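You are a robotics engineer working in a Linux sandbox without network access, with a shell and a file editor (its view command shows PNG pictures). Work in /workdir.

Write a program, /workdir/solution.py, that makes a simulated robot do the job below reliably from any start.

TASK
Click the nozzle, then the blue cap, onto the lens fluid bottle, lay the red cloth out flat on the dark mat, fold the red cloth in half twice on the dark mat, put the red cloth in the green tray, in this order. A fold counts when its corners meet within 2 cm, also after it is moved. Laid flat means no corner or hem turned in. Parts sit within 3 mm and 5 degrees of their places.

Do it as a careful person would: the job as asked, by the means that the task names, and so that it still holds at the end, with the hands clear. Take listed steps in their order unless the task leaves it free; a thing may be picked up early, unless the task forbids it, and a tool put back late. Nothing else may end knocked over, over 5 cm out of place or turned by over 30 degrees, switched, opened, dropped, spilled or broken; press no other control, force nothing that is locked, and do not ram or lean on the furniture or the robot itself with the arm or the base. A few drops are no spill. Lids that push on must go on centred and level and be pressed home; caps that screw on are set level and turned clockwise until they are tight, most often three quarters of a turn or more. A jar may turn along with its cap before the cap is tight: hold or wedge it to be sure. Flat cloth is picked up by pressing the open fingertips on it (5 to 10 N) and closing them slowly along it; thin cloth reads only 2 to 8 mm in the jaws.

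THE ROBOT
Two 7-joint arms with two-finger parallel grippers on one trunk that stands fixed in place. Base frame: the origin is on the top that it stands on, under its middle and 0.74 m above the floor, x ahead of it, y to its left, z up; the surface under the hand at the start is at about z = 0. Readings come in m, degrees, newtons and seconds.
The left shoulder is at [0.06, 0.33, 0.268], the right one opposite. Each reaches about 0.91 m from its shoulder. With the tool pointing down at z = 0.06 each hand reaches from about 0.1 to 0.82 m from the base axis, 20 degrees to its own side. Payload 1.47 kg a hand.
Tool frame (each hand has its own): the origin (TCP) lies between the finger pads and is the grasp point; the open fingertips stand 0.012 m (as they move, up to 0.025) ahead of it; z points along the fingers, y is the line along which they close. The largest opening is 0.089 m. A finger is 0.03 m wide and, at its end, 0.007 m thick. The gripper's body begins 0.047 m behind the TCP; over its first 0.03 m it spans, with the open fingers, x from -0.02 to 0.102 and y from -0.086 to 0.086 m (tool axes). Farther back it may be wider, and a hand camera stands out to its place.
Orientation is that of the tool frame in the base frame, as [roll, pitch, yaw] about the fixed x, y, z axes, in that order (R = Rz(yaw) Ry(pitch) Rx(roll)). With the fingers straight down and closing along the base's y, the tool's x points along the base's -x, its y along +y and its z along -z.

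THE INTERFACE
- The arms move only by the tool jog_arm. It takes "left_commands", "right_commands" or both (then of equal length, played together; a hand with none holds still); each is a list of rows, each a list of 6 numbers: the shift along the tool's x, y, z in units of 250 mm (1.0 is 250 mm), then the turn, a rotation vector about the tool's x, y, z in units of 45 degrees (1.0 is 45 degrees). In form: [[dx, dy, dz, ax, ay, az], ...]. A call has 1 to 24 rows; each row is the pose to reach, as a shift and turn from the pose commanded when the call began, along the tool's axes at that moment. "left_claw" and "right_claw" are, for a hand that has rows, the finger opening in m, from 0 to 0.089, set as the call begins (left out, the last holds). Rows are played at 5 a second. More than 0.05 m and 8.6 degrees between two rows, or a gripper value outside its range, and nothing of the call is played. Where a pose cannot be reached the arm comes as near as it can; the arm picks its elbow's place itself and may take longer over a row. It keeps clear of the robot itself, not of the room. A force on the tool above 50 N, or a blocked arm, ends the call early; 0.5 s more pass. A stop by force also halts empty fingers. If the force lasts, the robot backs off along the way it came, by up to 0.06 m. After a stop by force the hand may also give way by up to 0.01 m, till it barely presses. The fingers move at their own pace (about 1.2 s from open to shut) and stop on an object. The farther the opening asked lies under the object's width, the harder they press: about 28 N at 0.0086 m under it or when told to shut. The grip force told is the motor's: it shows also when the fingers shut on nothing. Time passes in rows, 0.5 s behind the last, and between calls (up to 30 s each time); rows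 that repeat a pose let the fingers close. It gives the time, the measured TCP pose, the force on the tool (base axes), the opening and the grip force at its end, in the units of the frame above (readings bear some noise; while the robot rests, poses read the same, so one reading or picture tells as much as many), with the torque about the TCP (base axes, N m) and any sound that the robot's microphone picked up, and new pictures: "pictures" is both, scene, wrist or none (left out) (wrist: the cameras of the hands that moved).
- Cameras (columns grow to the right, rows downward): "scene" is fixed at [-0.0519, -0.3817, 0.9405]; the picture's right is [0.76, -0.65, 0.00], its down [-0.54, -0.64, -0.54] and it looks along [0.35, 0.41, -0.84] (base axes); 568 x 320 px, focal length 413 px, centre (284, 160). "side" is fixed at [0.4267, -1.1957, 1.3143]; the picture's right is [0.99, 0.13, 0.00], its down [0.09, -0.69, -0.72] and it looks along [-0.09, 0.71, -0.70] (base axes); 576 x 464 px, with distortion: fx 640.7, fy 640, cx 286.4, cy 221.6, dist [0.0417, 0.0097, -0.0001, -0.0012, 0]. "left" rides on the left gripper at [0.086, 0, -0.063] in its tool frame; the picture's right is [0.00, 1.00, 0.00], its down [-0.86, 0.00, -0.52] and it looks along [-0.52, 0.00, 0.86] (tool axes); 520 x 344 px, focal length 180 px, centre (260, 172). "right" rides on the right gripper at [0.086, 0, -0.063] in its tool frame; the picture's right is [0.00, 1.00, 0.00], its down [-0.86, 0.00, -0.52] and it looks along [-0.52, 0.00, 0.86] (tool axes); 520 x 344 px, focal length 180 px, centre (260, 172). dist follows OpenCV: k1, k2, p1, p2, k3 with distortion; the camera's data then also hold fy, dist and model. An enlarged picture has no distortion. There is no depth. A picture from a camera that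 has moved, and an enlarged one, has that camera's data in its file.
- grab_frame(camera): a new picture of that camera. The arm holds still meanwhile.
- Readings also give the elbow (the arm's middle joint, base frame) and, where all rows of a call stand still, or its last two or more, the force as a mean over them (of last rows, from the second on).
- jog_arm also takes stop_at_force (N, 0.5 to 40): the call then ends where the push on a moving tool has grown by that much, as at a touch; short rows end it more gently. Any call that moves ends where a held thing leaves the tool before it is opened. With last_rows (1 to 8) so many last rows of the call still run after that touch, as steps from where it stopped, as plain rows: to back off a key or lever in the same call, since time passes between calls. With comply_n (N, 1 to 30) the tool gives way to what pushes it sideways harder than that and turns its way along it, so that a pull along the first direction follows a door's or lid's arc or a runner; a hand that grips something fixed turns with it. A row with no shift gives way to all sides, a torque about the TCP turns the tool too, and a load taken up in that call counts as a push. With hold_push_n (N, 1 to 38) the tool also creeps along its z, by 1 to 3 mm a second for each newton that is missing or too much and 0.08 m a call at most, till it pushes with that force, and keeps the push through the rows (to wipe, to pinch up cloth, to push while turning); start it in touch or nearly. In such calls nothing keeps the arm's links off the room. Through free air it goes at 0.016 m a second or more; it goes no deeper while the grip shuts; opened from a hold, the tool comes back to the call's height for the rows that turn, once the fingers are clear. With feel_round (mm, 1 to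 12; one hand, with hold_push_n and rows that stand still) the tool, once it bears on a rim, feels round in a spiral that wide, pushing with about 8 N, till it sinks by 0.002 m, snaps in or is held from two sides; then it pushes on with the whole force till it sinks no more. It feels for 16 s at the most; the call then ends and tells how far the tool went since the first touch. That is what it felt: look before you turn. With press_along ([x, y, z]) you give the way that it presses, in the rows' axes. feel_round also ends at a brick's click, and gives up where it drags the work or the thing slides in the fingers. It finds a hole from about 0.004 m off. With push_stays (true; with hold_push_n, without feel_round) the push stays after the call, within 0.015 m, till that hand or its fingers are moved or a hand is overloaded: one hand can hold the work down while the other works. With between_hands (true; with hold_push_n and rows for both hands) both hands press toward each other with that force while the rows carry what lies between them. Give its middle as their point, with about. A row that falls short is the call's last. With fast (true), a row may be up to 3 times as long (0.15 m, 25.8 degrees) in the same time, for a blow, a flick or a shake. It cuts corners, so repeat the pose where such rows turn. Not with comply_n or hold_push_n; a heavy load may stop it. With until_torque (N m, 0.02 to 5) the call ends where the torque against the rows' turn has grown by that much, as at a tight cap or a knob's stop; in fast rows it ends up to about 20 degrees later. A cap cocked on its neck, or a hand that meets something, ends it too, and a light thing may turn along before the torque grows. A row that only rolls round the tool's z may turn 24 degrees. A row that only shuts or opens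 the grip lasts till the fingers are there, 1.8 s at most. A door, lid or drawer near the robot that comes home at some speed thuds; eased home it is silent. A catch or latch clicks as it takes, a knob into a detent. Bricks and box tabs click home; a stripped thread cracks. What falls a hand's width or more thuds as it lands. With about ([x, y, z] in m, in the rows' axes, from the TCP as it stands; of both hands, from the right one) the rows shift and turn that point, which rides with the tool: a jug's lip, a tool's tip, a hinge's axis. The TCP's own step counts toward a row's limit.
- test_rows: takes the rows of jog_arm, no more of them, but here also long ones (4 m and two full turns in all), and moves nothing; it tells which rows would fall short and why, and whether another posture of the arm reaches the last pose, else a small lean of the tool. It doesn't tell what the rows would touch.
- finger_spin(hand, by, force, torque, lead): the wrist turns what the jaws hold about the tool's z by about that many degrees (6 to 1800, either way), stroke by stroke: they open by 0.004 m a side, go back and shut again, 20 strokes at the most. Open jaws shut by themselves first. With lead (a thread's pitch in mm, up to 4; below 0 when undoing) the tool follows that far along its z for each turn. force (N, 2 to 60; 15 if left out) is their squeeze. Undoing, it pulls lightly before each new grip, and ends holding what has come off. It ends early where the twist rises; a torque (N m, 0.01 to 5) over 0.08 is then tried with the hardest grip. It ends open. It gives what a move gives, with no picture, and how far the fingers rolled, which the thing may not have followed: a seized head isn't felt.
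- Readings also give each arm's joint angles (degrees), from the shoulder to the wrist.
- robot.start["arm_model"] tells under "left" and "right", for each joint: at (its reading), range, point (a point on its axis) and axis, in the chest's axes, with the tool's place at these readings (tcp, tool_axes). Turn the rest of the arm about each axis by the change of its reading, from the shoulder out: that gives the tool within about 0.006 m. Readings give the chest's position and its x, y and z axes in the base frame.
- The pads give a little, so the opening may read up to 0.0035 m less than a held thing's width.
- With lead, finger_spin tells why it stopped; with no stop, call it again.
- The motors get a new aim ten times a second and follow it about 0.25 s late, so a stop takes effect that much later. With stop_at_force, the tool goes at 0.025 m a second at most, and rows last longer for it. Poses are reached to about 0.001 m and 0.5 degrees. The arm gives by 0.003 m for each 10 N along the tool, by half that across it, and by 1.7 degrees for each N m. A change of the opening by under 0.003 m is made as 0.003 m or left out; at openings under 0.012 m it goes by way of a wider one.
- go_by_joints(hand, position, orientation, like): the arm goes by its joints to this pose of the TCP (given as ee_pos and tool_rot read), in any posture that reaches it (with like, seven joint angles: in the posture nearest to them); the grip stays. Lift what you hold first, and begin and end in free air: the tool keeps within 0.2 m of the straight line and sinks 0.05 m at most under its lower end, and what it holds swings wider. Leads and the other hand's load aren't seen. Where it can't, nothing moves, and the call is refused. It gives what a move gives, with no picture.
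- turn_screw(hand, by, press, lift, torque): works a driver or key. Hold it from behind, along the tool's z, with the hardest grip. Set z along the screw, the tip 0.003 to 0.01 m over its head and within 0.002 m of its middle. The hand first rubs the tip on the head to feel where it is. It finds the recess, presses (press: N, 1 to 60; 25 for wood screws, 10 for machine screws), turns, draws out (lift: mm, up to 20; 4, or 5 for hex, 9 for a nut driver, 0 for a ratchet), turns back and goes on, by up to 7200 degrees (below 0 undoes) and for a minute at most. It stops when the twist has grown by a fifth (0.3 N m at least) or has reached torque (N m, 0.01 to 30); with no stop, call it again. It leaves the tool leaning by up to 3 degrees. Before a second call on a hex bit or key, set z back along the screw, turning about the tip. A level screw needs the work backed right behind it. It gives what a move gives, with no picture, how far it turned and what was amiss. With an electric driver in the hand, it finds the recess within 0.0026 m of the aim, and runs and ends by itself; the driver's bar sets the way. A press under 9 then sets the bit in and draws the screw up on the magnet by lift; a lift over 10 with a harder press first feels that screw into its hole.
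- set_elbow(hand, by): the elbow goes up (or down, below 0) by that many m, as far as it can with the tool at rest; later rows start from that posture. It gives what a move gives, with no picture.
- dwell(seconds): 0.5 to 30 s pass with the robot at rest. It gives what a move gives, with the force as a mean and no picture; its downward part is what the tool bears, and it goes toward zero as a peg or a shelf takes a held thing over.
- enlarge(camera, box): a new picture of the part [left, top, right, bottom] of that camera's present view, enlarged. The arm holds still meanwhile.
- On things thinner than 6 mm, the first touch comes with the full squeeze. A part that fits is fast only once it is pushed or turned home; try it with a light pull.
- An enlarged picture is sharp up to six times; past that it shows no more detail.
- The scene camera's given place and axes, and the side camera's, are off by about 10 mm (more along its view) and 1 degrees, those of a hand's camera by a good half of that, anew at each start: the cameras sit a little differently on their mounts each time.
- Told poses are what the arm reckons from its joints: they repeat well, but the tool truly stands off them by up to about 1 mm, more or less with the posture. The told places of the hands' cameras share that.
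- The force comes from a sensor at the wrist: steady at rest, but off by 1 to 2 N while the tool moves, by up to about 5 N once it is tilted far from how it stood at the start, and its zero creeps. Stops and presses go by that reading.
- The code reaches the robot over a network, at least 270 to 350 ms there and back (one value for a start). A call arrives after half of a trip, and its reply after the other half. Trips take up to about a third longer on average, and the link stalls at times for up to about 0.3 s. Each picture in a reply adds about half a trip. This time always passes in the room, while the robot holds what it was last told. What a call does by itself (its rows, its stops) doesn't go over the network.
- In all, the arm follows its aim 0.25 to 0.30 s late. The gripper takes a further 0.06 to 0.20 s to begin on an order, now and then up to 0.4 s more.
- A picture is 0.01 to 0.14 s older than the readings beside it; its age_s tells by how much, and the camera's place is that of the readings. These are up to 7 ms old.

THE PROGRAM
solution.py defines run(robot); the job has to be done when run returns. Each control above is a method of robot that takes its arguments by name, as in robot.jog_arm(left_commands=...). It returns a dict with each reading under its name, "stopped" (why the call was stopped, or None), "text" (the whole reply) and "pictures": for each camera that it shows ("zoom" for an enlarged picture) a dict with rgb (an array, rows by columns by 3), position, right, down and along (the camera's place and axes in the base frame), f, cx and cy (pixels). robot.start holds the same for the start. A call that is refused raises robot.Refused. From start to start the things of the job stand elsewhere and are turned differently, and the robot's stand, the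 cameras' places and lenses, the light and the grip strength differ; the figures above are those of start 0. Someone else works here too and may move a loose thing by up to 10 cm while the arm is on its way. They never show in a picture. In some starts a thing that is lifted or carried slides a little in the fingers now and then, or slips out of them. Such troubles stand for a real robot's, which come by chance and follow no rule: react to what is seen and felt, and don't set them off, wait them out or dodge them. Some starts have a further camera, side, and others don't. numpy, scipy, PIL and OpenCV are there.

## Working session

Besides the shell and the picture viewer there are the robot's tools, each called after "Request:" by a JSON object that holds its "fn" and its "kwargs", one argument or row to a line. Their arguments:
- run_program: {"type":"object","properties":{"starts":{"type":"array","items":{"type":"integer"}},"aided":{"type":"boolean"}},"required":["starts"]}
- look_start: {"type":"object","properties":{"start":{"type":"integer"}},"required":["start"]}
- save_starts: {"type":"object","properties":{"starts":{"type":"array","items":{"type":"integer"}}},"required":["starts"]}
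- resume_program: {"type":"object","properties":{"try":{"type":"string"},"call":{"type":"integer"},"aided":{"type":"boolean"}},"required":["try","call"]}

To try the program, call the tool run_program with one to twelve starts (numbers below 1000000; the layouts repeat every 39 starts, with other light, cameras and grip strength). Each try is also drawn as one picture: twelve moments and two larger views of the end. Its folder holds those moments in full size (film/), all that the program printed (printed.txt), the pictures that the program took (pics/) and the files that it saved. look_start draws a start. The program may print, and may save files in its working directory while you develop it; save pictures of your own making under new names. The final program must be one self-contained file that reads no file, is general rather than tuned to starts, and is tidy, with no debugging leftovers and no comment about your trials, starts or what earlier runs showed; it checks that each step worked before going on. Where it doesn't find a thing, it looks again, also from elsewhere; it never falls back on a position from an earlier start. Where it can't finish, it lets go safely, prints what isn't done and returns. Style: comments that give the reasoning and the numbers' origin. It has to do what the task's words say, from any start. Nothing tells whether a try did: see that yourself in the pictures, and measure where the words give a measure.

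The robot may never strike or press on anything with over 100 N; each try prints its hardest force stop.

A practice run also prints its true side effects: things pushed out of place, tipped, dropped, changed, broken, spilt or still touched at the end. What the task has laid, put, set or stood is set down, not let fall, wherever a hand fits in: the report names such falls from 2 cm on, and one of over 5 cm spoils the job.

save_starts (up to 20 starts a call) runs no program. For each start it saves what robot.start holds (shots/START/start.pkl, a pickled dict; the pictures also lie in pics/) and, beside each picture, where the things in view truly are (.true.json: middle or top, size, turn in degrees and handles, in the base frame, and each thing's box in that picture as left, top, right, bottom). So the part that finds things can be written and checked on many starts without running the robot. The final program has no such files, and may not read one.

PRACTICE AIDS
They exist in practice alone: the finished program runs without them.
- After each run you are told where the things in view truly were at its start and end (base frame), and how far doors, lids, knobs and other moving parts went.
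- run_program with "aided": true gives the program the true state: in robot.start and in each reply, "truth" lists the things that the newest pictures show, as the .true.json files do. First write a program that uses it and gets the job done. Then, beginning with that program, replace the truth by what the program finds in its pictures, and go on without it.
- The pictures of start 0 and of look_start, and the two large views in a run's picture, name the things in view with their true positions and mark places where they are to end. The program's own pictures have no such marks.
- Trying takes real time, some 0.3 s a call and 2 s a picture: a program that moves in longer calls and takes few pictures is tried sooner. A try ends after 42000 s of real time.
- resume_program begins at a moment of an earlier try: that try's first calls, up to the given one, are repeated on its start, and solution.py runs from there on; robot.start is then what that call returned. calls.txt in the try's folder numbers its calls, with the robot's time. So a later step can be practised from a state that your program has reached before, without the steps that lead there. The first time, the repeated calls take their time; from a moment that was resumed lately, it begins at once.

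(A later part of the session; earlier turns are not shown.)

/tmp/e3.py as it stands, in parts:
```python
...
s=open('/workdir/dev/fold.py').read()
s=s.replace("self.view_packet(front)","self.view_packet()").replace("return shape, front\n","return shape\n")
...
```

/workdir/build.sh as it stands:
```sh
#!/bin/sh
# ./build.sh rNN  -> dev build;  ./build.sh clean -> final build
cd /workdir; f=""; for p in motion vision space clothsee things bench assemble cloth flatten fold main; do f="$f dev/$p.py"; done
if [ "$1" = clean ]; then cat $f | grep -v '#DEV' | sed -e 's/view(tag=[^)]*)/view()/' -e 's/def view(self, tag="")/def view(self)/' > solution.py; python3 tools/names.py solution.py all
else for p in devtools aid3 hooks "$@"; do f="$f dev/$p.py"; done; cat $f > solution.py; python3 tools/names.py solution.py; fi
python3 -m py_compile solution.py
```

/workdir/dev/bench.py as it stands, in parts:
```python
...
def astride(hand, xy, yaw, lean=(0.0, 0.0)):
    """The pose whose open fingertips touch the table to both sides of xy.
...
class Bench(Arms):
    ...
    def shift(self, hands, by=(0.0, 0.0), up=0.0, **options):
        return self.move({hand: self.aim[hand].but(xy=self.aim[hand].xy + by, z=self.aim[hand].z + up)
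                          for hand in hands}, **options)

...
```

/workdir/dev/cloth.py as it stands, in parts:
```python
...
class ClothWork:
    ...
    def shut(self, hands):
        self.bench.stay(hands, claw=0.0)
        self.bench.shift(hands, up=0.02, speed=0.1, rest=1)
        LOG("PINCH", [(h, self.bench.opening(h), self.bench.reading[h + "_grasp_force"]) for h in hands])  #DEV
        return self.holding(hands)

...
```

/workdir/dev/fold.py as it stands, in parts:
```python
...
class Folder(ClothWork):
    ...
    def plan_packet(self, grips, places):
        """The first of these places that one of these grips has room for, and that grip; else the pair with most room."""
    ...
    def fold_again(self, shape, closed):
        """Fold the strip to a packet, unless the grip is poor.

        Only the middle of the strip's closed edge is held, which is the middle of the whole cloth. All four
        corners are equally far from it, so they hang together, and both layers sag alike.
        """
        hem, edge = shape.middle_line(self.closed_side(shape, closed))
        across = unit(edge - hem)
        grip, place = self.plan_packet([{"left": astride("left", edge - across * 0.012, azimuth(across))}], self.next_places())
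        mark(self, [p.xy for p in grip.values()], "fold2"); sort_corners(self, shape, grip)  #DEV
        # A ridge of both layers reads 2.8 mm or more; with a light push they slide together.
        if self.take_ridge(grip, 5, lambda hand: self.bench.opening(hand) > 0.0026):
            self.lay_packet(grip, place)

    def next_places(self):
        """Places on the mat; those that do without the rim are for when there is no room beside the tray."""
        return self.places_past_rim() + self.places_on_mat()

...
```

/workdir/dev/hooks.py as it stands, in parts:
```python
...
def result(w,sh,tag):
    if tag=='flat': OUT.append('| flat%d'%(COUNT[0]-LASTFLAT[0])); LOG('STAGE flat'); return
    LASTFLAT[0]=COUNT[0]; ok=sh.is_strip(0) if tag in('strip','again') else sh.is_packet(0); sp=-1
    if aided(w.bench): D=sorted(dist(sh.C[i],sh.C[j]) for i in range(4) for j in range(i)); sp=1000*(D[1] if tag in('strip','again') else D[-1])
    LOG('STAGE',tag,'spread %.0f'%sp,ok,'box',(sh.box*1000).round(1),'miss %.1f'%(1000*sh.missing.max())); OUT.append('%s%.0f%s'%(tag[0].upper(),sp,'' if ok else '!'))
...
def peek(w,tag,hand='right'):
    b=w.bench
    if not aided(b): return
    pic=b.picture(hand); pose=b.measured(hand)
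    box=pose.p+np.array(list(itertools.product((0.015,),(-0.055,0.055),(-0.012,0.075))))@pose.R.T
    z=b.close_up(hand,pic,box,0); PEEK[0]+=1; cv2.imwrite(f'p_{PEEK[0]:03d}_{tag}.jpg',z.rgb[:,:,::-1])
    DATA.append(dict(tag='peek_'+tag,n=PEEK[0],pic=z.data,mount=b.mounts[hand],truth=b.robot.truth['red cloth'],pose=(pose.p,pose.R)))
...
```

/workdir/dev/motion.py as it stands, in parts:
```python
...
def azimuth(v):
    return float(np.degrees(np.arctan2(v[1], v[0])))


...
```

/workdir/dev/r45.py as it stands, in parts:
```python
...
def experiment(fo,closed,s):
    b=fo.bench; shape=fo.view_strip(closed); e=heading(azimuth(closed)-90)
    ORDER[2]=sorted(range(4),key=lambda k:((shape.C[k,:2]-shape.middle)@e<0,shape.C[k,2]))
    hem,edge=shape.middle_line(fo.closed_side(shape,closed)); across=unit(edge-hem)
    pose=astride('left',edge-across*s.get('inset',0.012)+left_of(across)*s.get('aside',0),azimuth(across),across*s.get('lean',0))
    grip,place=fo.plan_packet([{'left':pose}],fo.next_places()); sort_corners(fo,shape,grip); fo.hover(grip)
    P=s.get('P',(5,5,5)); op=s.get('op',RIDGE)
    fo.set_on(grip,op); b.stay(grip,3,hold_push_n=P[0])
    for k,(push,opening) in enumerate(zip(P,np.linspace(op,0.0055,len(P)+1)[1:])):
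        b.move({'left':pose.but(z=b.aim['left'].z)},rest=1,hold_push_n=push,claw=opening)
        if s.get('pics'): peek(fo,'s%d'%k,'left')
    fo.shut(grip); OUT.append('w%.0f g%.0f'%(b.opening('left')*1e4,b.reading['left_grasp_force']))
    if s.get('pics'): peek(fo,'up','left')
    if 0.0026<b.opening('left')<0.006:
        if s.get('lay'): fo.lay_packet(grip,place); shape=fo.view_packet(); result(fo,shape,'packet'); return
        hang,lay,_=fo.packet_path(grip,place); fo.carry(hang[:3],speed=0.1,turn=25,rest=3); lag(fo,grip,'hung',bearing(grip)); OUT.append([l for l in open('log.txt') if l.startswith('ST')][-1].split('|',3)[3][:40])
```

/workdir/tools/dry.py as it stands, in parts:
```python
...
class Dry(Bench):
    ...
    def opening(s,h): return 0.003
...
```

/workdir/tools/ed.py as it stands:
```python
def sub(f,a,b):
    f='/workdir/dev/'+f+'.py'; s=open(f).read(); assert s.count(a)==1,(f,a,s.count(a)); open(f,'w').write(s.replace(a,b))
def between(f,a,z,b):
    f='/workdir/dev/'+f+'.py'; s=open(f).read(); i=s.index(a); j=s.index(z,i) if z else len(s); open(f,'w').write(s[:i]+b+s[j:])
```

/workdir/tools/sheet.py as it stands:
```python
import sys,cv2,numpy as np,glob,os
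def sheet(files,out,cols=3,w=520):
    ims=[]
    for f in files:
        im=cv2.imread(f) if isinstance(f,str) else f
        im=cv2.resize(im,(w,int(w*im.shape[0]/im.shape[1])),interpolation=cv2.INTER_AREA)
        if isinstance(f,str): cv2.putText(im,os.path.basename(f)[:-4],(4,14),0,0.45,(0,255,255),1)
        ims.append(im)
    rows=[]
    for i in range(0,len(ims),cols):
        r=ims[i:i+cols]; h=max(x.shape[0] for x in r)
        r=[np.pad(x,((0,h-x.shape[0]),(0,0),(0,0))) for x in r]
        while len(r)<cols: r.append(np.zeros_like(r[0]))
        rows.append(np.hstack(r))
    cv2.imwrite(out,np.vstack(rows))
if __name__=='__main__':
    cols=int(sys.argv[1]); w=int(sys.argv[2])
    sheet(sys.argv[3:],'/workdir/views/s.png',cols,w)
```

```bash
cd /workdir && python3 - <<'E'
t=open('dev/r45.py').read()
t=t.replace("if 0.0026<b.opening('left')<0.006:","if 0.0026<b.opening('left')<0.006 and s.get('hang') or s.get('lay'):")
t=t.replace("rest=1,hold_push_n=push","rest=s.get('rest',1),hold_push_n=push")
t=t.replace("    if s.get('pics'): peek(fo,'up','left')","    peek(fo,'up','left')")
t=t.replace("np.linspace(op,0.0055,","np.linspace(op,s.get('stop',0.0055),")
open('dev/r45.py','w').write(t)
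E
./build.sh res2 r45; cat > queue.txt <<'E'
run='090_start33',lay=1
run='090_start33',rest=5
E
for r in 093 094 095 096; do grep "hold_push\|'left_claw': 0.0}" runs/${r}_start33/log.txt | cut -c1-150; echo; done
```

```text
  #8 jog_arm t291.2 real20 {'hold_push_n': 5} | l n3 [0.4523, 0.2249, 0.0256] F[-1.2, 0.4, 6.6] w0.0429 g0.9 J[6, 12, 8, 142, -4, 26, 55] 
  #9 jog_arm t292.4 real25 {'hold_push_n': 5, 'left_claw': 0.0305} | l n2 [0.4522, 0.2254, 0.0266] F[-0.3, 0.4, 6.8] w0.0297 g1.6 J[6, 11, 8, 143, -4,
  #10 jog_arm t293.7 real30 {'hold_push_n': 5, 'left_claw': 0.018} | l n2 [0.4513, 0.225, 0.027] F[0.5, 0.2, 5.0] w0.018 g0.3 J[6, 11, 9, 143, -4, 26,
  #11 jog_arm t295.6 real41 {'hold_push_n': 5, 'left_claw': 0.0055} | l n2 [0.4506, 0.2254, 0.0266] F[0.4, 0.1, 4.5] w0.0044 g0.1 J[6, 11, 9, 143, -4,
  #12 jog_arm t297.0 real49 {'left_claw': 0.0} | l n1 [0.4512, 0.2251, 0.0266] F[0.0, 0.0, 4.2] w0.002 g27.7 J[6, 11, 9, 142, -4, 27, 54] 

  #8 jog_arm t291.1 real17 {'hold_push_n': 2.5} | l n3 [0.4517, 0.2251, 0.0259] F[-0.1, 0.4, 2.7] w0.0429 g0.4 J[6, 11, 9, 142, -4, 27, 55] 
  #9 jog_arm t292.3 real22 {'hold_push_n': 2.5, 'left_claw': 0.0305} | l n2 [0.4517, 0.2254, 0.0268] F[0.4, 0.9, 5.5] w0.0284 g0.7 J[6, 11, 9, 143, -4
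  #10 jog_arm t293.6 real28 {'hold_push_n': 2.5, 'left_claw': 0.018} | l n2 [0.451, 0.2246, 0.0271] F[0.6, 0.4, 2.7] w0.0156 g0.1 J[6, 11, 9, 143, -4,
  #11 jog_arm t295.2 real35 {'hold_push_n': 2.5, 'left_claw': 0.0055} | l n2 [0.4507, 0.2252, 0.0268] F[0.5, -0.2, 2.1] w0.0055 g0.7 J[6, 11, 9, 143, 
  #12 jog_arm t296.7 real43 {'left_claw': 0.0} | l n1 [0.4515, 0.2257, 0.0265] F[0.0, -0.4, 2.6] w0.0015 g27.9 J[6, 11, 9, 143, -4, 26, 54] 

  #8 jog_arm t291.2 real17 {'hold_push_n': 5} | l n3 [0.4589, 0.2289, 0.0258] F[0.2, -1.1, 4.2] w0.0429 g0.5 J[7, 12, 7, 142, -4, 26, 54] 
  #9 jog_arm t293.0 real24 {'hold_push_n': 5, 'left_claw': 0.0305} | l n2 [0.4578, 0.2292, 0.0266] F[-0.4, 0.8, 6.8] w0.0304 g0.6 J[6, 12, 8, 142, -3,
  #10 jog_arm t294.3 real28 {'hold_push_n': 5, 'left_claw': 0.018} | l n2 [0.457, 0.2288, 0.027] F[0.4, 0.1, 5.6] w0.0165 g0.3 J[7, 12, 7, 142, -4, 27
  #11 jog_arm t295.5 real33 {'hold_push_n': 5, 'left_claw': 0.0055} | l n2 [0.4569, 0.2299, 0.0265] F[0.4, -0.3, 4.4] w0.0035 g6.4 J[6, 12, 8, 142, -3
  #12 jog_arm t301.4 real60 {'left_claw': 0.0} | l n1 [0.4568, 0.2299, 0.0265] F[0.7, -0.3, 4.1] w0.0035 g7.2 J[6, 12, 8, 142, -3, 27, 53] 

  #8 jog_arm t291.2 real20 {'hold_push_n': 5} | l n3 [0.4452, 0.22, 0.0258] F[-0.8, 0.1, 4.6] w0.0429 g0.8 J[0, 11, 15, 144, -6, 26, 57] 
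  #9 jog_arm t292.9 real31 {'hold_push_n': 5, 'left_claw': 0.0305} | l n2 [0.4461, 0.2203, 0.0268] F[-0.1, 0.2, 6.8] w0.0297 g1.0 J[1, 11, 14, 144, -6
  #10 jog_arm t294.8 real39 {'hold_push_n': 5, 'left_claw': 0.018} | l n2 [0.445, 0.2206, 0.0271] F[0.4, -0.5, 4.1] w0.018 g0.2 J[1, 11, 14, 143, -6, 
  #11 jog_arm t296.0 real45 {'hold_push_n': 5, 'left_claw': 0.0055} | l n2 [0.4448, 0.2206, 0.0266] F[0.4, -0.1, 3.9] w0.004 g6.7 J[0, 11, 15, 144, -6
  #12 jog_arm t301.9 real78 {'left_claw': 0.0} | l n1 [0.4448, 0.2206, 0.0266] F[0.2, -0.2, 3.7] w0.004 g6.7 J[0, 11, 15, 144, -6, 26, 57] 
```

Request:
{"fn": "resume_program", "kwargs": {
  "try": "090_start33",
  "call": 131,
  "aided": true
}}

```text
start 33: the program ran to its end; ended at 326 s after 27 calls; force stops 0; side effects: none; picture: runs/097_start33/film.png
truly, at the start (base frame, m): lens fluid bottle middle [0.121, -0.115, 0.037], turned 77.0 degrees; white dropper nozzle middle [0.272, -0.083, 0.014], turned -160.0 degrees; blue dropper cap middle [0.169, -0.054, 0.01], turned -62.0 degrees; red cloth middle [0.303, -0.299, 0.016], its own corners [[0.217, -0.235, 0.01], [0.269, -0.281, 0.001], [0.283, -0.427, 0.001], [0.428, -0.292, 0.001]], 31% lying open; dark mat top [0.405, 0.18, 0.0], turned 90.0 degrees; cloth tray top [0.574, -0.094, 0.004], turned -107.0 degrees; green tray middle [0.574, -0.094, 0.011], turned -107.0 degrees
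truly, at the end (base frame, m): lens fluid bottle middle [0.121, -0.115, 0.037], turned 77.0 degrees; white dropper nozzle middle [0.272, -0.083, 0.014], turned -160.0 degrees; blue dropper cap middle [0.169, -0.054, 0.01], turned -62.0 degrees; red cloth middle [0.418, 0.16, 0.004], its own corners [[0.474, 0.069, 0.002], [0.46, 0.076, 0.001], [0.446, 0.074, 0.001], [0.476, 0.076, 0.003]], 27% lying open; dark mat top [0.405, 0.18, 0.0], turned 90.0 degrees; cloth tray top [0.574, -0.094, 0.004], turned -107.0 degrees; pegged wooden platter middle [0.305, -0.62, 0.019], turned -90.0 degrees; nylon glide ring middle [0.12, -0.545, 0.006], turned 90.0 degrees; brass collar middle [0.12, -0.635, 0.004], turned 90.0 degrees
run='090_start33',lay=1
w24 g28 P30! t324
```

Request:
{"fn": "resume_program", "kwargs": {
  "try": "090_start33",
  "call": 131,
  "aided": true
}}

```text
start 33: the program ran to its end; ended at 302 s after 15 calls; force stops 0; side effects: wrap cloth is still touched; picture: runs/098_start33/film.png
truly, at the start (base frame, m): lens fluid bottle middle [0.121, -0.115, 0.037], turned 77.0 degrees; white dropper nozzle middle [0.272, -0.083, 0.014], turned -160.0 degrees; blue dropper cap middle [0.169, -0.054, 0.01], turned -62.0 degrees; red cloth middle [0.303, -0.299, 0.016], its own corners [[0.217, -0.235, 0.01], [0.269, -0.281, 0.001], [0.283, -0.427, 0.001], [0.428, -0.292, 0.001]], 31% lying open; dark mat top [0.405, 0.18, 0.0], turned 90.0 degrees; cloth tray top [0.574, -0.094, 0.004], turned -107.0 degrees; green tray middle [0.574, -0.094, 0.011], turned -107.0 degrees
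truly, at the end (base frame, m): lens fluid bottle middle [0.121, -0.115, 0.037], turned 77.0 degrees; white dropper nozzle middle [0.272, -0.083, 0.014], turned -160.0 degrees; blue dropper cap middle [0.169, -0.054, 0.01], turned -62.0 degrees; red cloth middle [0.407, 0.191, 0.004], its own corners [[0.451, 0.039, 0.001], [0.271, 0.266, 0.001], [0.267, 0.268, 0.001], [0.455, 0.043, 0.002]], 48% lying open; dark mat top [0.405, 0.18, 0.0], turned 90.0 degrees; cloth tray top [0.574, -0.094, 0.004], turned -107.0 degrees; green tray middle [0.574, -0.094, 0.011], turned -107.0 degrees; folded green t-shirt middle [0.305, 0.551, 0.03], turned -89.0 degrees; folded orange t-shirt middle [0.311, 0.557, 0.01], turned -91.0 degrees; small yellow t-shirt middle [0.588, 0.57, 0.035], its own corners (two of the hem, then the upper outer ends) [[0.491, 0.549, 0.002], [0.581, 0.535, 0.001], [0.66, 0.5, 0.001], [0.554, 0.668, 0.001]], the middle of its top edge [0.686, 0.609, 0.008], 23% lying open; pegged wooden platter middle [0.305, -0.62, 0.019], turned -90.0 degrees; nylon glide ring middle [0.12, -0.545, 0.006], turned 90.0 degrees; brass collar middle [0.12, -0.635, 0.004], turned 90.0 degrees
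run='090_start33',rest=5
w20 g16 t301
```

```bash
cd /workdir && tail -22 runs/097_start33/log.txt | cut -c1-170; grep "hold_push\|'left_claw': 0.0}" runs/098_start33/log.txt | cut -c1-150; python3 tools/sheet.py 4 380 runs/097_start33/p_*.jpg runs/098_start33/p_*.jpg runs/097_start33/v_*.jpg
```

```text
  #5 go_by_joints t285.6 real6 {'hand': 'left'} | l n0 [0.4513, 0.2251, 0.1994] F[0.1, 0.0, 0.0] w0.0889 g0.3 J[6, -10, 8, 133, 2, 58, 50] 
  #6 jog_arm t287.4 real7 {'left_claw': 0.043} | l n5 [0.4519, 0.2261, 0.0505] F[0.0, 0.0, 0.1] w0.0425 g0.0 J[6, 7, 8, 142, -2, 31, 53] 
  #7 jog_arm t289.8 real13 {'stop_at_force': 3} | l n10 [0.4524, 0.2264, 0.026] F[0.8, -0.1, 1.1] w0.0429 g0.3 J[6, 11, 8, 142, -4, 26, 54] stopped in row 7 (left hand): 
  #8 jog_arm t291.2 real19 {'hold_push_n': 5} | l n3 [0.4527, 0.2263, 0.0258] F[-0.6, 0.1, 4.7] w0.0429 g0.6 J[6, 11, 8, 142, -4, 26, 54] 
  #9 jog_arm t293.0 real28 {'hold_push_n': 5, 'left_claw': 0.0305} | l n2 [0.4523, 0.225, 0.0267] F[0.0, -0.1, 6.8] w0.0297 g1.1 J[7, 11, 8, 143, -4, 26, 55] 
  #10 jog_arm t294.3 real35 {'hold_push_n': 5, 'left_claw': 0.018} | l n2 [0.4515, 0.2248, 0.027] F[0.6, -0.8, 6.0] w0.018 g0.1 J[6, 11, 8, 143, -3, 26, 54] 
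  #11 jog_arm t296.2 real44 {'hold_push_n': 5, 'left_claw': 0.0055} | l n2 [0.4508, 0.2258, 0.0267] F[-0.4, -0.1, 4.9] w0.0053 g0.2 J[7, 11, 8, 142, -4, 27, 55] 
  #12 jog_arm t297.6 real51 {'left_claw': 0.0} | l n1 [0.4505, 0.2258, 0.0265] F[0.8, -0.5, 4.0] w0.0024 g28.1 J[6, 11, 8, 143, -4, 27, 55] 
  #13 jog_arm t299.1 real59 {} | l n3 [0.4496, 0.2256, 0.0443] F[0.4, 0.1, -0.2] w0.0024 g27.7 J[6, 8, 8, 142, -2, 30, 54] 
PINCH [('left', 0.0024, 27.7)]
  #16 jog_arm t305.6 real88 {} | l n24 [0.4757, 0.1005, 0.2411] F[0.2, 0.0, -0.6] w0.0024 g28.1 J[29, -5, 15, 128, -46, 57, 103] 
  #17 jog_arm t308.5 real103 {} | l n10 [0.5126, -0.0141, 0.2412] F[0.3, 0.0, -0.5] w0.0024 g27.7 J[34, 14, 18, 105, -50, 65, 106] 
ST hung   way  15  22 -19 -18 | u   2  10  -9  -4 | z  -3   2   3  -1 | OI  -1 FB  19   6 | ptp 19 spread 45 | at -23 -184 w 24
  #19 jog_arm t314.2 real138 {} | l n22 [0.3816, 0.2382, 0.0393] F[0.4, -0.2, 0.0] w0.0024 g27.4 J[22, -5, -6, 165, -3, 10, 93] 
  #20 jog_arm t315.9 real145 {'left_claw': 0.022} | l n2 [0.3817, 0.238, 0.0393] F[0.1, 0.0, -0.2] w0.0224 g0.2 J[22, -5, -6, 165, -3, 10, 93] 
  #21 jog_arm t317.9 real149 {} | l n6 [0.3605, 0.243, 0.0911] F[0.3, -0.2, -0.4] w0.0224 g0.0 J[22, -23, -8, 168, -7, 25, 96] 
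  #22 jog_arm t319.5 real150 {} | l n4 [0.43, 0.1599, 0.1998] F[0.3, 0.1, 0.0] w0.0224 g0.0 J[27, -10, -2, 133, 0, 57, 100] 
ST free   way   9   4  -9  -4 | u   6  12 -15  -2 | z   0   1  -1  -1 | OI   4 FB  27   9 | ptp 27 spread 30 | at -13 -173 w 224
  #24 jog_arm t322.1 real152 {'left_claw': 0.089} | l n1 [0.4302, 0.1597, 0.1999] F[0.2, 0.2, -0.1] w0.0889 g0.1 J[27, -10, -2, 133, 0, 57, 100] 
  #25 go_by_joints t324.5 real154 {'hand': 'left'} | l n0 [0.3627, 0.1654, 0.3367] F[0.3, -0.2, -0.2] w0.0889 g0.0 J[33, -38, 0, 136, -8, 68, 30] 
LOOK 2 packet call 27 t 324.5 area 0.270 open 0.27 top 0.024 sides [146. 144. 160. 151.] miss [3. 3. 3. 3.] d [16, 14, 30, 7, 28, 16] [(0, 90), (None, 93), (None, 97), (N
STAGE packet spread 30 False box [151.3 157.6] miss 3.4
  #8 jog_arm t291.2 real17 {'hold_push_n': 5} | l n3 [0.4523, 0.2254, 0.0257] F[-1.0, 0.1, 6.3] w0.0429 g0.8 J[6, 11, 8, 143, -4, 26, 55] 
  #9 jog_arm t293.3 real24 {'hold_push_n': 5, 'left_claw': 0.0305} | l n6 [0.4519, 0.2252, 0.0267] F[0.5, 0.3, 3.8] w0.0288 g0.5 J[6, 11, 8, 143, -4, 
  #10 jog_arm t295.3 real32 {'hold_push_n': 5, 'left_claw': 0.018} | l n6 [0.4516, 0.2249, 0.0269] F[0.3, -0.1, 5.3] w0.0165 g0.5 J[6, 11, 8, 142, -4,
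  #11 jog_arm t298.1 real46 {'hold_push_n': 5, 'left_claw': 0.0055} | l n6 [0.4509, 0.2251, 0.0268] F[0.3, -0.3, 4.0] w0.0059 g0.1 J[6, 11, 8, 143, -3
  #12 jog_arm t299.3 real52 {'left_claw': 0.0} | l n1 [0.4515, 0.2254, 0.0266] F[0.3, 0.0, 4.0] w0.002 g15.7 J[6, 11, 8, 142, -4, 26, 55] 
```

View /workdir/views/s.png

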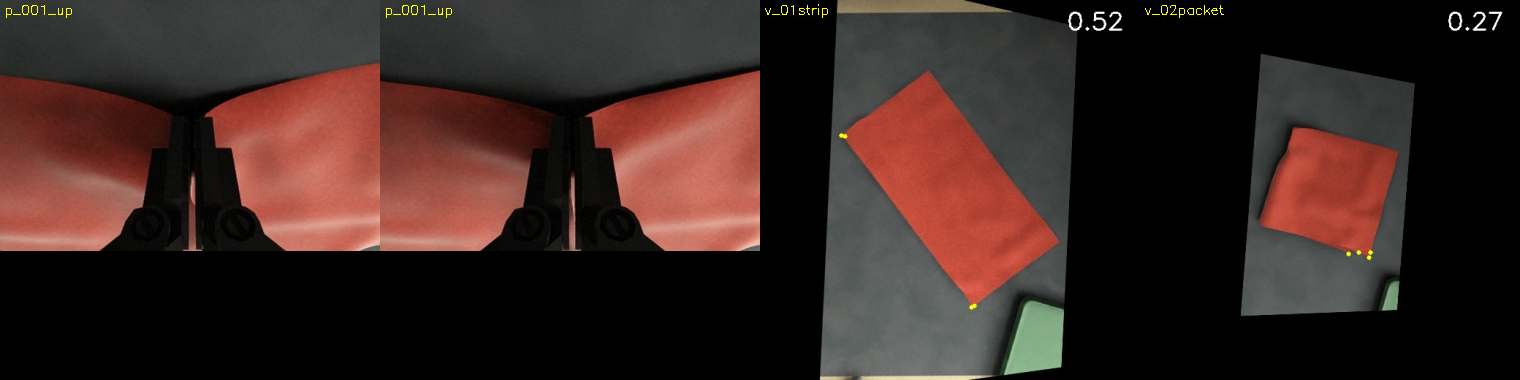

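```bash
cd /workdir && python3 - <<'E'
t=open('dev/r45.py').read()
t=t.replace("    fo.shut(grip); OUT","    b.shift(grip,up=0.02,speed=0.1,rest=1) if s.get('soft') else fo.shut(grip); OUT")
t=t.replace("result(fo,shape,'packet'); return","result(fo,shape,'packet'); OUT.extend(l.split('|',3)[3][:20] for l in open('log.txt') if l.startswith('ST ')); return")
open('dev/r45.py','w').write(t)
E
./build.sh res2 r45; cat > queue.txt <<'E'
run='090_start33',P=(2.5,2.5,2.5),lay=1
run='090_start33',stop=0.003,soft=1,lay=1
E
for f in runs/080_start*/log.txt; do echo $f $(awk '/STAGE strip/{c=1} c' $f | grep "^PINCH\|^ST hung\|^STAGE" | head -5 | cut -c1-150 | sed 's/way.*| OI/OI/; s/| at.*//; s/box.*//' | tr '\n' ' '); done
```

```text
runs/080_start1/log.txt STAGE strip spread 21 False
runs/080_start10/log.txt STAGE strip spread 22 True PINCH [('left', 0.0019, 27.3)] ST hung OI 18 FB 2 -5 | ptp 22 spread 47 STAGE packet spread 30 False PINCH [('left', 0.0019, 16.1)]
runs/080_start11/log.txt
runs/080_start14/log.txt STAGE strip spread 4 True PINCH [('left', 0.0024, 28.3)] ST hung OI 10 FB 11 1 | ptp 16 spread 32 STAGE packet spread 19 False PINCH [('left', 0.0029, 28.0)]
runs/080_start18/log.txt STAGE strip spread 7 True PINCH [('left', 0.0041, 10.1)] ST hung OI 5 FB 10 9 | ptp 14 spread 30 STAGE packet spread 9 True PINCH [('left', 0.0031, 27.5)]
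runs/080_start19/log.txt
runs/080_start2/log.txt
runs/080_start24/log.txt STAGE strip spread 2 True PINCH [('left', 0.0031, 4.9)] ST hung OI -0 FB 14 18 | ptp 18 spread 45 STAGE packet spread 29 False PINCH [('left', 0.0031, 9.1)]
runs/080_start26/log.txt STAGE strip spread 9 True PINCH [('left', 0.0041, 10.0)] ST hung OI 7 FB 12 11 | ptp 18 spread 30 STAGE packet spread 17 False PINCH [('left', 0.0041, 7.2)]
runs/080_start7/log.txt STAGE strip spread 17 True PINCH [('left', 0.0039, 10.4)] ST hung OI 5 FB -5 -13 | ptp 13 spread 30 STAGE packet spread 37 True PINCH [('left', 0.0029, 28.2)]
runs/080_start8/log.txt STAGE strip spread 4 True PINCH [('left', 0.0036, 6.1)] ST hung OI 11 FB 13 6 | ptp 21 spread 25 STAGE packet spread 20 False PINCH [('left', 0.0028, 27.6)]
runs/080_start9/log.txt STAGE strip spread 5 True PINCH [('left', 0.002, 27.6)] ST hung OI 27 FB 5 14 | ptp 36 spread 47 STAGE packet spread 71 False PINCH [('left', 0.002, 28.4)]
```

Request:
{"fn": "resume_program", "kwargs": {
  "try": "090_start33",
  "call": 131,
  "aided": true
}}

```text
start 33: the program ran to its end; ended at 325 s after 27 calls; force stops 0; side effects: none; picture: runs/099_start33/film.png
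truly, at the start (base frame, m): lens fluid bottle middle [0.121, -0.115, 0.037], turned 77.0 degrees; white dropper nozzle middle [0.272, -0.083, 0.014], turned -160.0 degrees; blue dropper cap middle [0.169, -0.054, 0.01], turned -62.0 degrees; red cloth middle [0.303, -0.299, 0.016], its own corners [[0.217, -0.235, 0.01], [0.269, -0.281, 0.001], [0.283, -0.427, 0.001], [0.428, -0.292, 0.001]], 31% lying open; dark mat top [0.405, 0.18, 0.0], turned 90.0 degrees; cloth tray top [0.574, -0.094, 0.004], turned -107.0 degrees; green tray middle [0.574, -0.094, 0.011], turned -107.0 degrees
truly, at the end (base frame, m): lens fluid bottle middle [0.121, -0.115, 0.037], turned 77.0 degrees; white dropper nozzle middle [0.272, -0.083, 0.014], turned -160.0 degrees; blue dropper cap middle [0.169, -0.054, 0.01], turned -62.0 degrees; red cloth middle [0.417, 0.156, 0.004], its own corners [[0.463, 0.064, 0.003], [0.454, 0.069, 0.002], [0.451, 0.071, 0.001], [0.465, 0.068, 0.004]], 26% lying open; dark mat top [0.405, 0.18, 0.0], turned 90.0 degrees; cloth tray top [0.574, -0.094, 0.004], turned -107.0 degrees; pegged wooden platter middle [0.305, -0.62, 0.019], turned -90.0 degrees; nylon glide ring middle [0.12, -0.545, 0.006], turned 90.0 degrees; brass collar middle [0.12, -0.635, 0.004], turned 90.0 degrees
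run='090_start33',P=(2.5,2.5,2.5),lay=1
w24 g28 P15!  OI  -7 FB   1   2 |  OI  -1 FB  11   5 | t324
```

Request:
{"fn": "resume_program", "kwargs": {
  "try": "090_start33",
  "call": 131,
  "aided": true
}}

```text
start 33: the program ran to its end; ended at 324 s after 26 calls; force stops 0; side effects: none; picture: runs/100_start33/film.png
truly, at the start (base frame, m): lens fluid bottle middle [0.121, -0.115, 0.037], turned 77.0 degrees; white dropper nozzle middle [0.272, -0.083, 0.014], turned -160.0 degrees; blue dropper cap middle [0.169, -0.054, 0.01], turned -62.0 degrees; red cloth middle [0.303, -0.299, 0.016], its own corners [[0.217, -0.235, 0.01], [0.269, -0.281, 0.001], [0.283, -0.427, 0.001], [0.428, -0.292, 0.001]], 31% lying open; dark mat top [0.405, 0.18, 0.0], turned 90.0 degrees; cloth tray top [0.574, -0.094, 0.004], turned -107.0 degrees; green tray middle [0.574, -0.094, 0.011], turned -107.0 degrees
truly, at the end (base frame, m): lens fluid bottle middle [0.121, -0.115, 0.037], turned 77.0 degrees; white dropper nozzle middle [0.272, -0.083, 0.014], turned -160.0 degrees; blue dropper cap middle [0.169, -0.054, 0.01], turned -62.0 degrees; red cloth middle [0.426, 0.159, 0.006], its own corners [[0.485, 0.077, 0.002], [0.475, 0.083, 0.001], [0.464, 0.081, 0.001], [0.485, 0.081, 0.003]], 26% lying open; dark mat top [0.405, 0.18, 0.0], turned 90.0 degrees; cloth tray top [0.574, -0.094, 0.004], turned -107.0 degrees; pegged wooden platter middle [0.305, -0.62, 0.019], turned -90.0 degrees; nylon glide ring middle [0.12, -0.545, 0.006], turned 90.0 degrees; brass collar middle [0.12, -0.635, 0.004], turned 90.0 degrees
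run='090_start33',stop=0.003,soft=1,lay=1
w24 g7 P21!  OI  -0 FB  18  10 |  OI   4 FB  18   6 | t323
```

```bash
cd /workdir && cat > queue.txt <<'E'
run='090_start33',inset=0.02,lay=1
run='090_start33',inset=0.017,lay=1
run='091_start35',inset=0.019,lay=1
run='091_start35',lay=1
E
grep -n "is_packet" -A14 dev/clothsee.py | head -40
```

```text
123:    def is_packet(self, slack):
124-        """Whether the cloth is folded twice, neatly.
125-
126-        A layer that is off sticks out and leaves a corner of the box around the packet bare: by about
127-        11 mm when the cloth's corners are 2 cm apart.
128-        """
129-        bare = -min(map(self.depth, Rectangle.around(self.line).corners()))
130-        return 0.1455 - slack < self.box[0] and self.box[1] < 0.158 + slack and bare < 0.0075 + slack
131-
132-    def follow(self, tip, way):
133-        """Indices of the outline's points from a tip on, counterclockwise (way 1) or clockwise (-1)."""
134-        return (tip.index + way * np.arange(150)) % len(self.line)
135-
136-    def straight_run(self, tip, way):
137-        """How far from a tip the outline stays within 8 mm of a straight line."""
```

Request:
{"fn": "resume_program", "kwargs": {
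  "try": "090_start33",
  "call": 131,
  "aided": true
}}

```text
start 33: the program ran to its end; ended at 329 s after 27 calls; force stops 0; side effects: none; picture: runs/101_start33/film.png
truly, at the start (base frame, m): lens fluid bottle middle [0.121, -0.115, 0.037], turned 77.0 degrees; white dropper nozzle middle [0.272, -0.083, 0.014], turned -160.0 degrees; blue dropper cap middle [0.169, -0.054, 0.01], turned -62.0 degrees; red cloth middle [0.303, -0.299, 0.016], its own corners [[0.217, -0.235, 0.01], [0.269, -0.281, 0.001], [0.283, -0.427, 0.001], [0.428, -0.292, 0.001]], 31% lying open; dark mat top [0.405, 0.18, 0.0], turned 90.0 degrees; cloth tray top [0.574, -0.094, 0.004], turned -107.0 degrees; green tray middle [0.574, -0.094, 0.011], turned -107.0 degrees
truly, at the end (base frame, m): lens fluid bottle middle [0.121, -0.115, 0.037], turned 77.0 degrees; white dropper nozzle middle [0.272, -0.083, 0.014], turned -160.0 degrees; blue dropper cap middle [0.169, -0.054, 0.01], turned -62.0 degrees; red cloth middle [0.422, 0.162, 0.003], its own corners [[0.474, 0.075, 0.003], [0.458, 0.071, 0.001], [0.451, 0.07, 0.001], [0.469, 0.078, 0.004]], 27% lying open; dark mat top [0.405, 0.18, 0.0], turned 90.0 degrees; cloth tray top [0.574, -0.094, 0.004], turned -107.0 degrees; pegged wooden platter middle [0.305, -0.62, 0.019], turned -90.0 degrees; nylon glide ring middle [0.12, -0.545, 0.006], turned 90.0 degrees; brass collar middle [0.12, -0.635, 0.004], turned 90.0 degrees
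run='090_start33',inset=0.02,lay=1
w40 g5 P24!  OI   2 FB  14  14 |  OI   5 FB  20  16 | t328
```

Request:
{"fn": "resume_program", "kwargs": {
  "try": "090_start33",
  "call": 131,
  "aided": true
}}

```text
start 33: the program ran to its end; ended at 325 s after 27 calls; force stops 0; side effects: none; picture: runs/102_start33/film.png
truly, at the start (base frame, m): lens fluid bottle middle [0.121, -0.115, 0.037], turned 77.0 degrees; white dropper nozzle middle [0.272, -0.083, 0.014], turned -160.0 degrees; blue dropper cap middle [0.169, -0.054, 0.01], turned -62.0 degrees; red cloth middle [0.303, -0.299, 0.016], its own corners [[0.217, -0.235, 0.01], [0.269, -0.281, 0.001], [0.283, -0.427, 0.001], [0.428, -0.292, 0.001]], 31% lying open; dark mat top [0.405, 0.18, 0.0], turned 90.0 degrees; cloth tray top [0.574, -0.094, 0.004], turned -107.0 degrees; green tray middle [0.574, -0.094, 0.011], turned -107.0 degrees
truly, at the end (base frame, m): lens fluid bottle middle [0.121, -0.115, 0.037], turned 77.0 degrees; white dropper nozzle middle [0.272, -0.083, 0.014], turned -160.0 degrees; blue dropper cap middle [0.169, -0.054, 0.01], turned -62.0 degrees; red cloth middle [0.419, 0.159, 0.003], its own corners [[0.462, 0.067, 0.003], [0.455, 0.07, 0.002], [0.452, 0.069, 0.001], [0.461, 0.071, 0.004]], 26% lying open; dark mat top [0.405, 0.18, 0.0], turned 90.0 degrees; cloth tray top [0.574, -0.094, 0.004], turned -107.0 degrees; pegged wooden platter middle [0.305, -0.62, 0.019], turned -90.0 degrees; nylon glide ring middle [0.12, -0.545, 0.006], turned 90.0 degrees; brass collar middle [0.12, -0.635, 0.004], turned 90.0 degrees
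run='090_start33',inset=0.017,lay=1
w29 g28 P10  OI   2 FB  10   3 |  OI   1 FB   9   5 | t324
```

Request:
{"fn": "resume_program", "kwargs": {
  "try": "091_start35",
  "call": 290,
  "aided": true
}}

```text
start 35: the program ran to its end; ended at 545 s after 27 calls; force stops 0; side effects: none; picture: runs/103_start35/film.png
truly, at the start (base frame, m): lens fluid bottle middle [0.37, -0.113, 0.037], turned -103.0 degrees; white dropper nozzle middle [0.28, -0.042, 0.014], turned -37.0 degrees; blue dropper cap middle [0.242, -0.115, 0.01], turned -2.0 degrees; red cloth middle [0.271, -0.26, 0.018], its own corners [[0.191, -0.195, 0.001], [0.169, -0.27, 0.001], [0.256, -0.396, 0.001], [0.376, -0.234, 0.001]], 31% lying open; dark mat top [0.405, 0.23, 0.0], turned 90.0 degrees; cloth tray top [0.572, -0.104, 0.004], turned -72.0 degrees; green tray middle [0.572, -0.104, 0.011], turned -72.0 degrees; pegged wooden platter middle [0.305, -0.57, 0.019], turned -90.0 degrees
truly, at the end (base frame, m): lens fluid bottle middle [0.369, -0.114, 0.037], turned -106.0 degrees; white dropper nozzle middle [0.369, -0.114, 0.08], turned -101.0 degrees; blue dropper cap middle [0.369, -0.114, 0.088], turned -38.0 degrees; red cloth middle [0.489, 0.138, 0.008], its own corners [[0.556, 0.057, 0.001], [0.529, 0.05, 0.001], [0.491, 0.042, 0.001], [0.509, 0.045, 0.001]], 29% lying open; dark mat top [0.405, 0.23, 0.0], turned 90.0 degrees; cloth tray top [0.572, -0.104, 0.004], turned -72.0 degrees; pegged wooden platter middle [0.305, -0.57, 0.019], turned -90.0 degrees; nylon glide ring middle [0.12, -0.495, 0.006], turned 90.0 degrees; brass collar middle [0.12, -0.585, 0.004], turned 90.0 degrees; green tray middle [0.572, -0.104, 0.011],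 turned -72.0 degrees
run='091_start35',inset=0.019,lay=1
w20 g27 P67!  OI  31 FB   9  23 |  OI  43 FB  18  28 | t544
```

Request:
{"fn": "resume_program", "kwargs": {
  "try": "091_start35",
  "call": 290,
  "aided": true
}}

```text
start 35: the program ran to its end; ended at 542 s after 27 calls; force stops 0; side effects: none; picture: runs/104_start35/film.png
truly, at the start (base frame, m): lens fluid bottle middle [0.37, -0.113, 0.037], turned -103.0 degrees; white dropper nozzle middle [0.28, -0.042, 0.014], turned -37.0 degrees; blue dropper cap middle [0.242, -0.115, 0.01], turned -2.0 degrees; red cloth middle [0.271, -0.26, 0.018], its own corners [[0.191, -0.195, 0.001], [0.169, -0.27, 0.001], [0.256, -0.396, 0.001], [0.376, -0.234, 0.001]], 31% lying open; dark mat top [0.405, 0.23, 0.0], turned 90.0 degrees; cloth tray top [0.572, -0.104, 0.004], turned -72.0 degrees; green tray middle [0.572, -0.104, 0.011], turned -72.0 degrees; pegged wooden platter middle [0.305, -0.57, 0.019], turned -90.0 degrees
truly, at the end (base frame, m): lens fluid bottle middle [0.369, -0.114, 0.037], turned -106.0 degrees; white dropper nozzle middle [0.369, -0.114, 0.08], turned -101.0 degrees; blue dropper cap middle [0.369, -0.114, 0.088], turned -38.0 degrees; red cloth middle [0.483, 0.134, 0.005], its own corners [[0.53, 0.042, 0.004], [0.527, 0.046, 0.004], [0.508, 0.046, 0.002], [0.502, 0.038, 0.005]], 27% lying open; dark mat top [0.405, 0.23, 0.0], turned 90.0 degrees; cloth tray top [0.572, -0.104, 0.004], turned -72.0 degrees; pegged wooden platter middle [0.305, -0.57, 0.019], turned -90.0 degrees; nylon glide ring middle [0.12, -0.495, 0.006], turned 90.0 degrees; brass collar middle [0.12, -0.585, 0.004], turned 90.0 degrees; green tray middle [0.572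, -0.104, 0.011], turned -72.0 degrees
run='091_start35',lay=1
w20 g27 P28!  OI  14 FB   5   5 |  OI  23 FB  -8   1 | t541
```

```bash
cd /workdir && cat > queue.txt <<'E'
run='091_start35',inset=0.005,lay=1
run='091_start35',op=0.05,lay=1
run='091_start35',P=(10,10,4),lay=1
run='091_start35',P=(2.5,2.5,2.5),stop=0.003,soft=1,lay=1
E
```

```text
(no output)
```

Request:
{"fn": "resume_program", "kwargs": {
  "try": "091_start35",
  "call": 290,
  "aided": true
}}

```text
start 35: the program ran to its end; ended at 549 s after 27 calls; force stops 0; side effects: none; picture: runs/105_start35/film.png
truly, at the start (base frame, m): lens fluid bottle middle [0.37, -0.113, 0.037], turned -103.0 degrees; white dropper nozzle middle [0.28, -0.042, 0.014], turned -37.0 degrees; blue dropper cap middle [0.242, -0.115, 0.01], turned -2.0 degrees; red cloth middle [0.271, -0.26, 0.018], its own corners [[0.191, -0.195, 0.001], [0.169, -0.27, 0.001], [0.256, -0.396, 0.001], [0.376, -0.234, 0.001]], 31% lying open; dark mat top [0.405, 0.23, 0.0], turned 90.0 degrees; cloth tray top [0.572, -0.104, 0.004], turned -72.0 degrees; green tray middle [0.572, -0.104, 0.011], turned -72.0 degrees; pegged wooden platter middle [0.305, -0.57, 0.019], turned -90.0 degrees
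truly, at the end (base frame, m): lens fluid bottle middle [0.369, -0.114, 0.037], turned -106.0 degrees; white dropper nozzle middle [0.369, -0.114, 0.08], turned -101.0 degrees; blue dropper cap middle [0.369, -0.114, 0.088], turned -38.0 degrees; red cloth middle [0.472, 0.124, 0.003], its own corners [[0.505, 0.027, 0.002], [0.498, 0.029, 0.004], [0.483, 0.03, 0.001], [0.495, 0.029, 0.007]], 27% lying open; dark mat top [0.405, 0.23, 0.0], turned 90.0 degrees; cloth tray top [0.572, -0.104, 0.004], turned -72.0 degrees; pegged wooden platter middle [0.305, -0.57, 0.019], turned -90.0 degrees; nylon glide ring middle [0.12, -0.495, 0.006], turned 90.0 degrees; brass collar middle [0.12, -0.585, 0.004], turned 90.0 degrees; green tray middle [0.572, -0.104, 0.011], turned -72.0 degrees
run='091_start35',inset=0.005,lay=1
w32 g6 P22!  OI  14 FB   6   5 |  OI  11 FB  11   6 | t548
```

Request:
{"fn": "resume_program", "kwargs": {
  "try": "091_start35",
  "call": 290,
  "aided": true
}}

```text
start 35: the program ran to its end; ended at 548 s after 27 calls; force stops 0; side effects: none; picture: runs/106_start35/film.png
truly, at the start (base frame, m): lens fluid bottle middle [0.37, -0.113, 0.037], turned -103.0 degrees; white dropper nozzle middle [0.28, -0.042, 0.014], turned -37.0 degrees; blue dropper cap middle [0.242, -0.115, 0.01], turned -2.0 degrees; red cloth middle [0.271, -0.26, 0.018], its own corners [[0.191, -0.195, 0.001], [0.169, -0.27, 0.001], [0.256, -0.396, 0.001], [0.376, -0.234, 0.001]], 31% lying open; dark mat top [0.405, 0.23, 0.0], turned 90.0 degrees; cloth tray top [0.572, -0.104, 0.004], turned -72.0 degrees; green tray middle [0.572, -0.104, 0.011], turned -72.0 degrees; pegged wooden platter middle [0.305, -0.57, 0.019],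 turned -90.0 degrees
truly, at the end (base frame, m): lens fluid bottle middle [0.369, -0.114, 0.037], turned -106.0 degrees; white dropper nozzle middle [0.369, -0.114, 0.08], turned -101.0 degrees; blue dropper cap middle [0.369, -0.114, 0.088], turned -38.0 degrees; red cloth middle [0.475, 0.123, 0.004], its own corners [[0.516, 0.029, 0.007], [0.508, 0.029, 0.001], [0.49, 0.03, 0.002], [0.499, 0.029, 0.008]], 27% lying open; dark mat top [0.405, 0.23, 0.0], turned 90.0 degrees; cloth tray top [0.572, -0.104, 0.004], turned -72.0 degrees; pegged wooden platter middle [0.305, -0.57, 0.019], turned -90.0 degrees; nylon glide ring middle [0.12, -0.495, 0.006], turned 90.0 degrees; brass collar middle [0.12, -0.585, 0.004], turned 90.0 degrees; green tray middle [0.572, -0.104, 0.011], turned -72.0 degrees
run='091_start35',op=0.05,lay=1
w32 g5 P26!  OI  16 FB   6   5 |  OI  16 FB   8   8 | t547
```

Request:
{"fn": "resume_program", "kwargs": {
  "try": "091_start35",
  "call": 290,
  "aided": true
}}

```text
start 35: the program ran to its end; ended at 546 s after 27 calls; force stops 0; side effects: none; picture: runs/107_start35/film.png
truly, at the start (base frame, m): lens fluid bottle middle [0.37, -0.113, 0.037], turned -103.0 degrees; white dropper nozzle middle [0.28, -0.042, 0.014], turned -37.0 degrees; blue dropper cap middle [0.242, -0.115, 0.01], turned -2.0 degrees; red cloth middle [0.271, -0.26, 0.018], its own corners [[0.191, -0.195, 0.001], [0.169, -0.27, 0.001], [0.256, -0.396, 0.001], [0.376, -0.234, 0.001]], 31% lying open; dark mat top [0.405, 0.23, 0.0], turned 90.0 degrees; cloth tray top [0.572, -0.104, 0.004], turned -72.0 degrees; green tray middle [0.572, -0.104, 0.011], turned -72.0 degrees; pegged wooden platter middle [0.305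, -0.57, 0.019], turned -90.0 degrees
truly, at the end (base frame, m): lens fluid bottle middle [0.369, -0.114, 0.037], turned -106.0 degrees; white dropper nozzle middle [0.369, -0.114, 0.08], turned -101.0 degrees; blue dropper cap middle [0.369, -0.114, 0.088], turned -38.0 degrees; red cloth middle [0.481, 0.131, 0.006], its own corners [[0.516, 0.038, 0.001], [0.519, 0.04, 0.001], [0.496, 0.04, 0.001], [0.504, 0.037, 0.006]], 26% lying open; dark mat top [0.405, 0.23, 0.0], turned 90.0 degrees; cloth tray top [0.572, -0.104, 0.004], turned -72.0 degrees; pegged wooden platter middle [0.305, -0.57, 0.019], turned -90.0 degrees; nylon glide ring middle [0.12, -0.495, 0.006], turned 90.0 degrees; brass collar middle [0.12, -0.585, 0.004], turned 90.0 degrees; green tray middle [0.572, -0.104, 0.011], turned -72.0 degrees
run='091_start35',P=(10,10,4),lay=1
w20 g27 P23!  OI  21 FB  -0 -10 |  OI  17 FB   6  -4 | t545
```

Request:
{"fn": "resume_program", "kwargs": {
  "try": "091_start35",
  "call": 290,
  "aided": true
}}

```text
start 35: the program ran to its end; ended at 543 s after 26 calls; force stops 0; side effects: none; picture: runs/108_start35/film.png
truly, at the start (base frame, m): lens fluid bottle middle [0.37, -0.113, 0.037], turned -103.0 degrees; white dropper nozzle middle [0.28, -0.042, 0.014], turned -37.0 degrees; blue dropper cap middle [0.242, -0.115, 0.01], turned -2.0 degrees; red cloth middle [0.271, -0.26, 0.018], its own corners [[0.191, -0.195, 0.001], [0.169, -0.27, 0.001], [0.256, -0.396, 0.001], [0.376, -0.234, 0.001]], 31% lying open; dark mat top [0.405, 0.23, 0.0], turned 90.0 degrees; cloth tray top [0.572, -0.104, 0.004], turned -72.0 degrees; green tray middle [0.572, -0.104, 0.011], turned -72.0 degrees; pegged wooden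 platter middle [0.305, -0.57, 0.019], turned -90.0 degrees
truly, at the end (base frame, m): lens fluid bottle middle [0.369, -0.114, 0.037], turned -106.0 degrees; white dropper nozzle middle [0.369, -0.114, 0.08], turned -101.0 degrees; blue dropper cap middle [0.369, -0.114, 0.088], turned -38.0 degrees; red cloth middle [0.476, 0.131, 0.004], its own corners [[0.509, 0.034, 0.003], [0.504, 0.036, 0.003], [0.487, 0.036, 0.001], [0.499, 0.035, 0.007]], 27% lying open; dark mat top [0.405, 0.23, 0.0], turned 90.0 degrees; cloth tray top [0.572, -0.104, 0.004], turned -72.0 degrees; pegged wooden platter middle [0.305, -0.57, 0.019], turned -90.0 degrees; nylon glide ring middle [0.12, -0.495, 0.006], turned 90.0 degrees; brass collar middle [0.12, -0.585, 0.004], turned 90.0 degrees; green tray middle [0.572, -0.104, 0.011], turned -72.0 degrees
run='091_start35',P=(2.5,2.5,2.5),stop=0.003,soft=1,lay=1
w32 g7 P22!  OI  12 FB   9   2 |  OI  13 FB  11   4 | t542
```

```bash
cd /workdir && cat > /tmp/e.py <<'E'
exec(open('/workdir/tools/ed.py').read())
sub('fold','''        grip, place = self.plan_packet([{"left": astride("left", edge - across * 0.012, azimuth(across))}], self.next_places())''','''        # The fingers, 30 mm wide, overlap the edge: it ties the lower layer to the upper one.
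        grip, place = self.plan_packet([{"left": astride("left", edge - across * 0.007, azimuth(across))}], self.next_places())''')
sub('fold','''        # A ridge of both layers reads 2.8 mm or more; with a light push they slide together.
''','''        # Under a light push the layers slide together. Squeezed hard, their ridge may read as little as 2 mm.
''')
sub('fold','self.bench.opening(hand) > 0.0026','self.bench.opening(hand) > 0.0018')
E
python3 /tmp/e.py; echo "UNTIL=1300; ASSEMBLE=True" > dev/r46.py; ./build.sh r46
```

```text
(no output)
```

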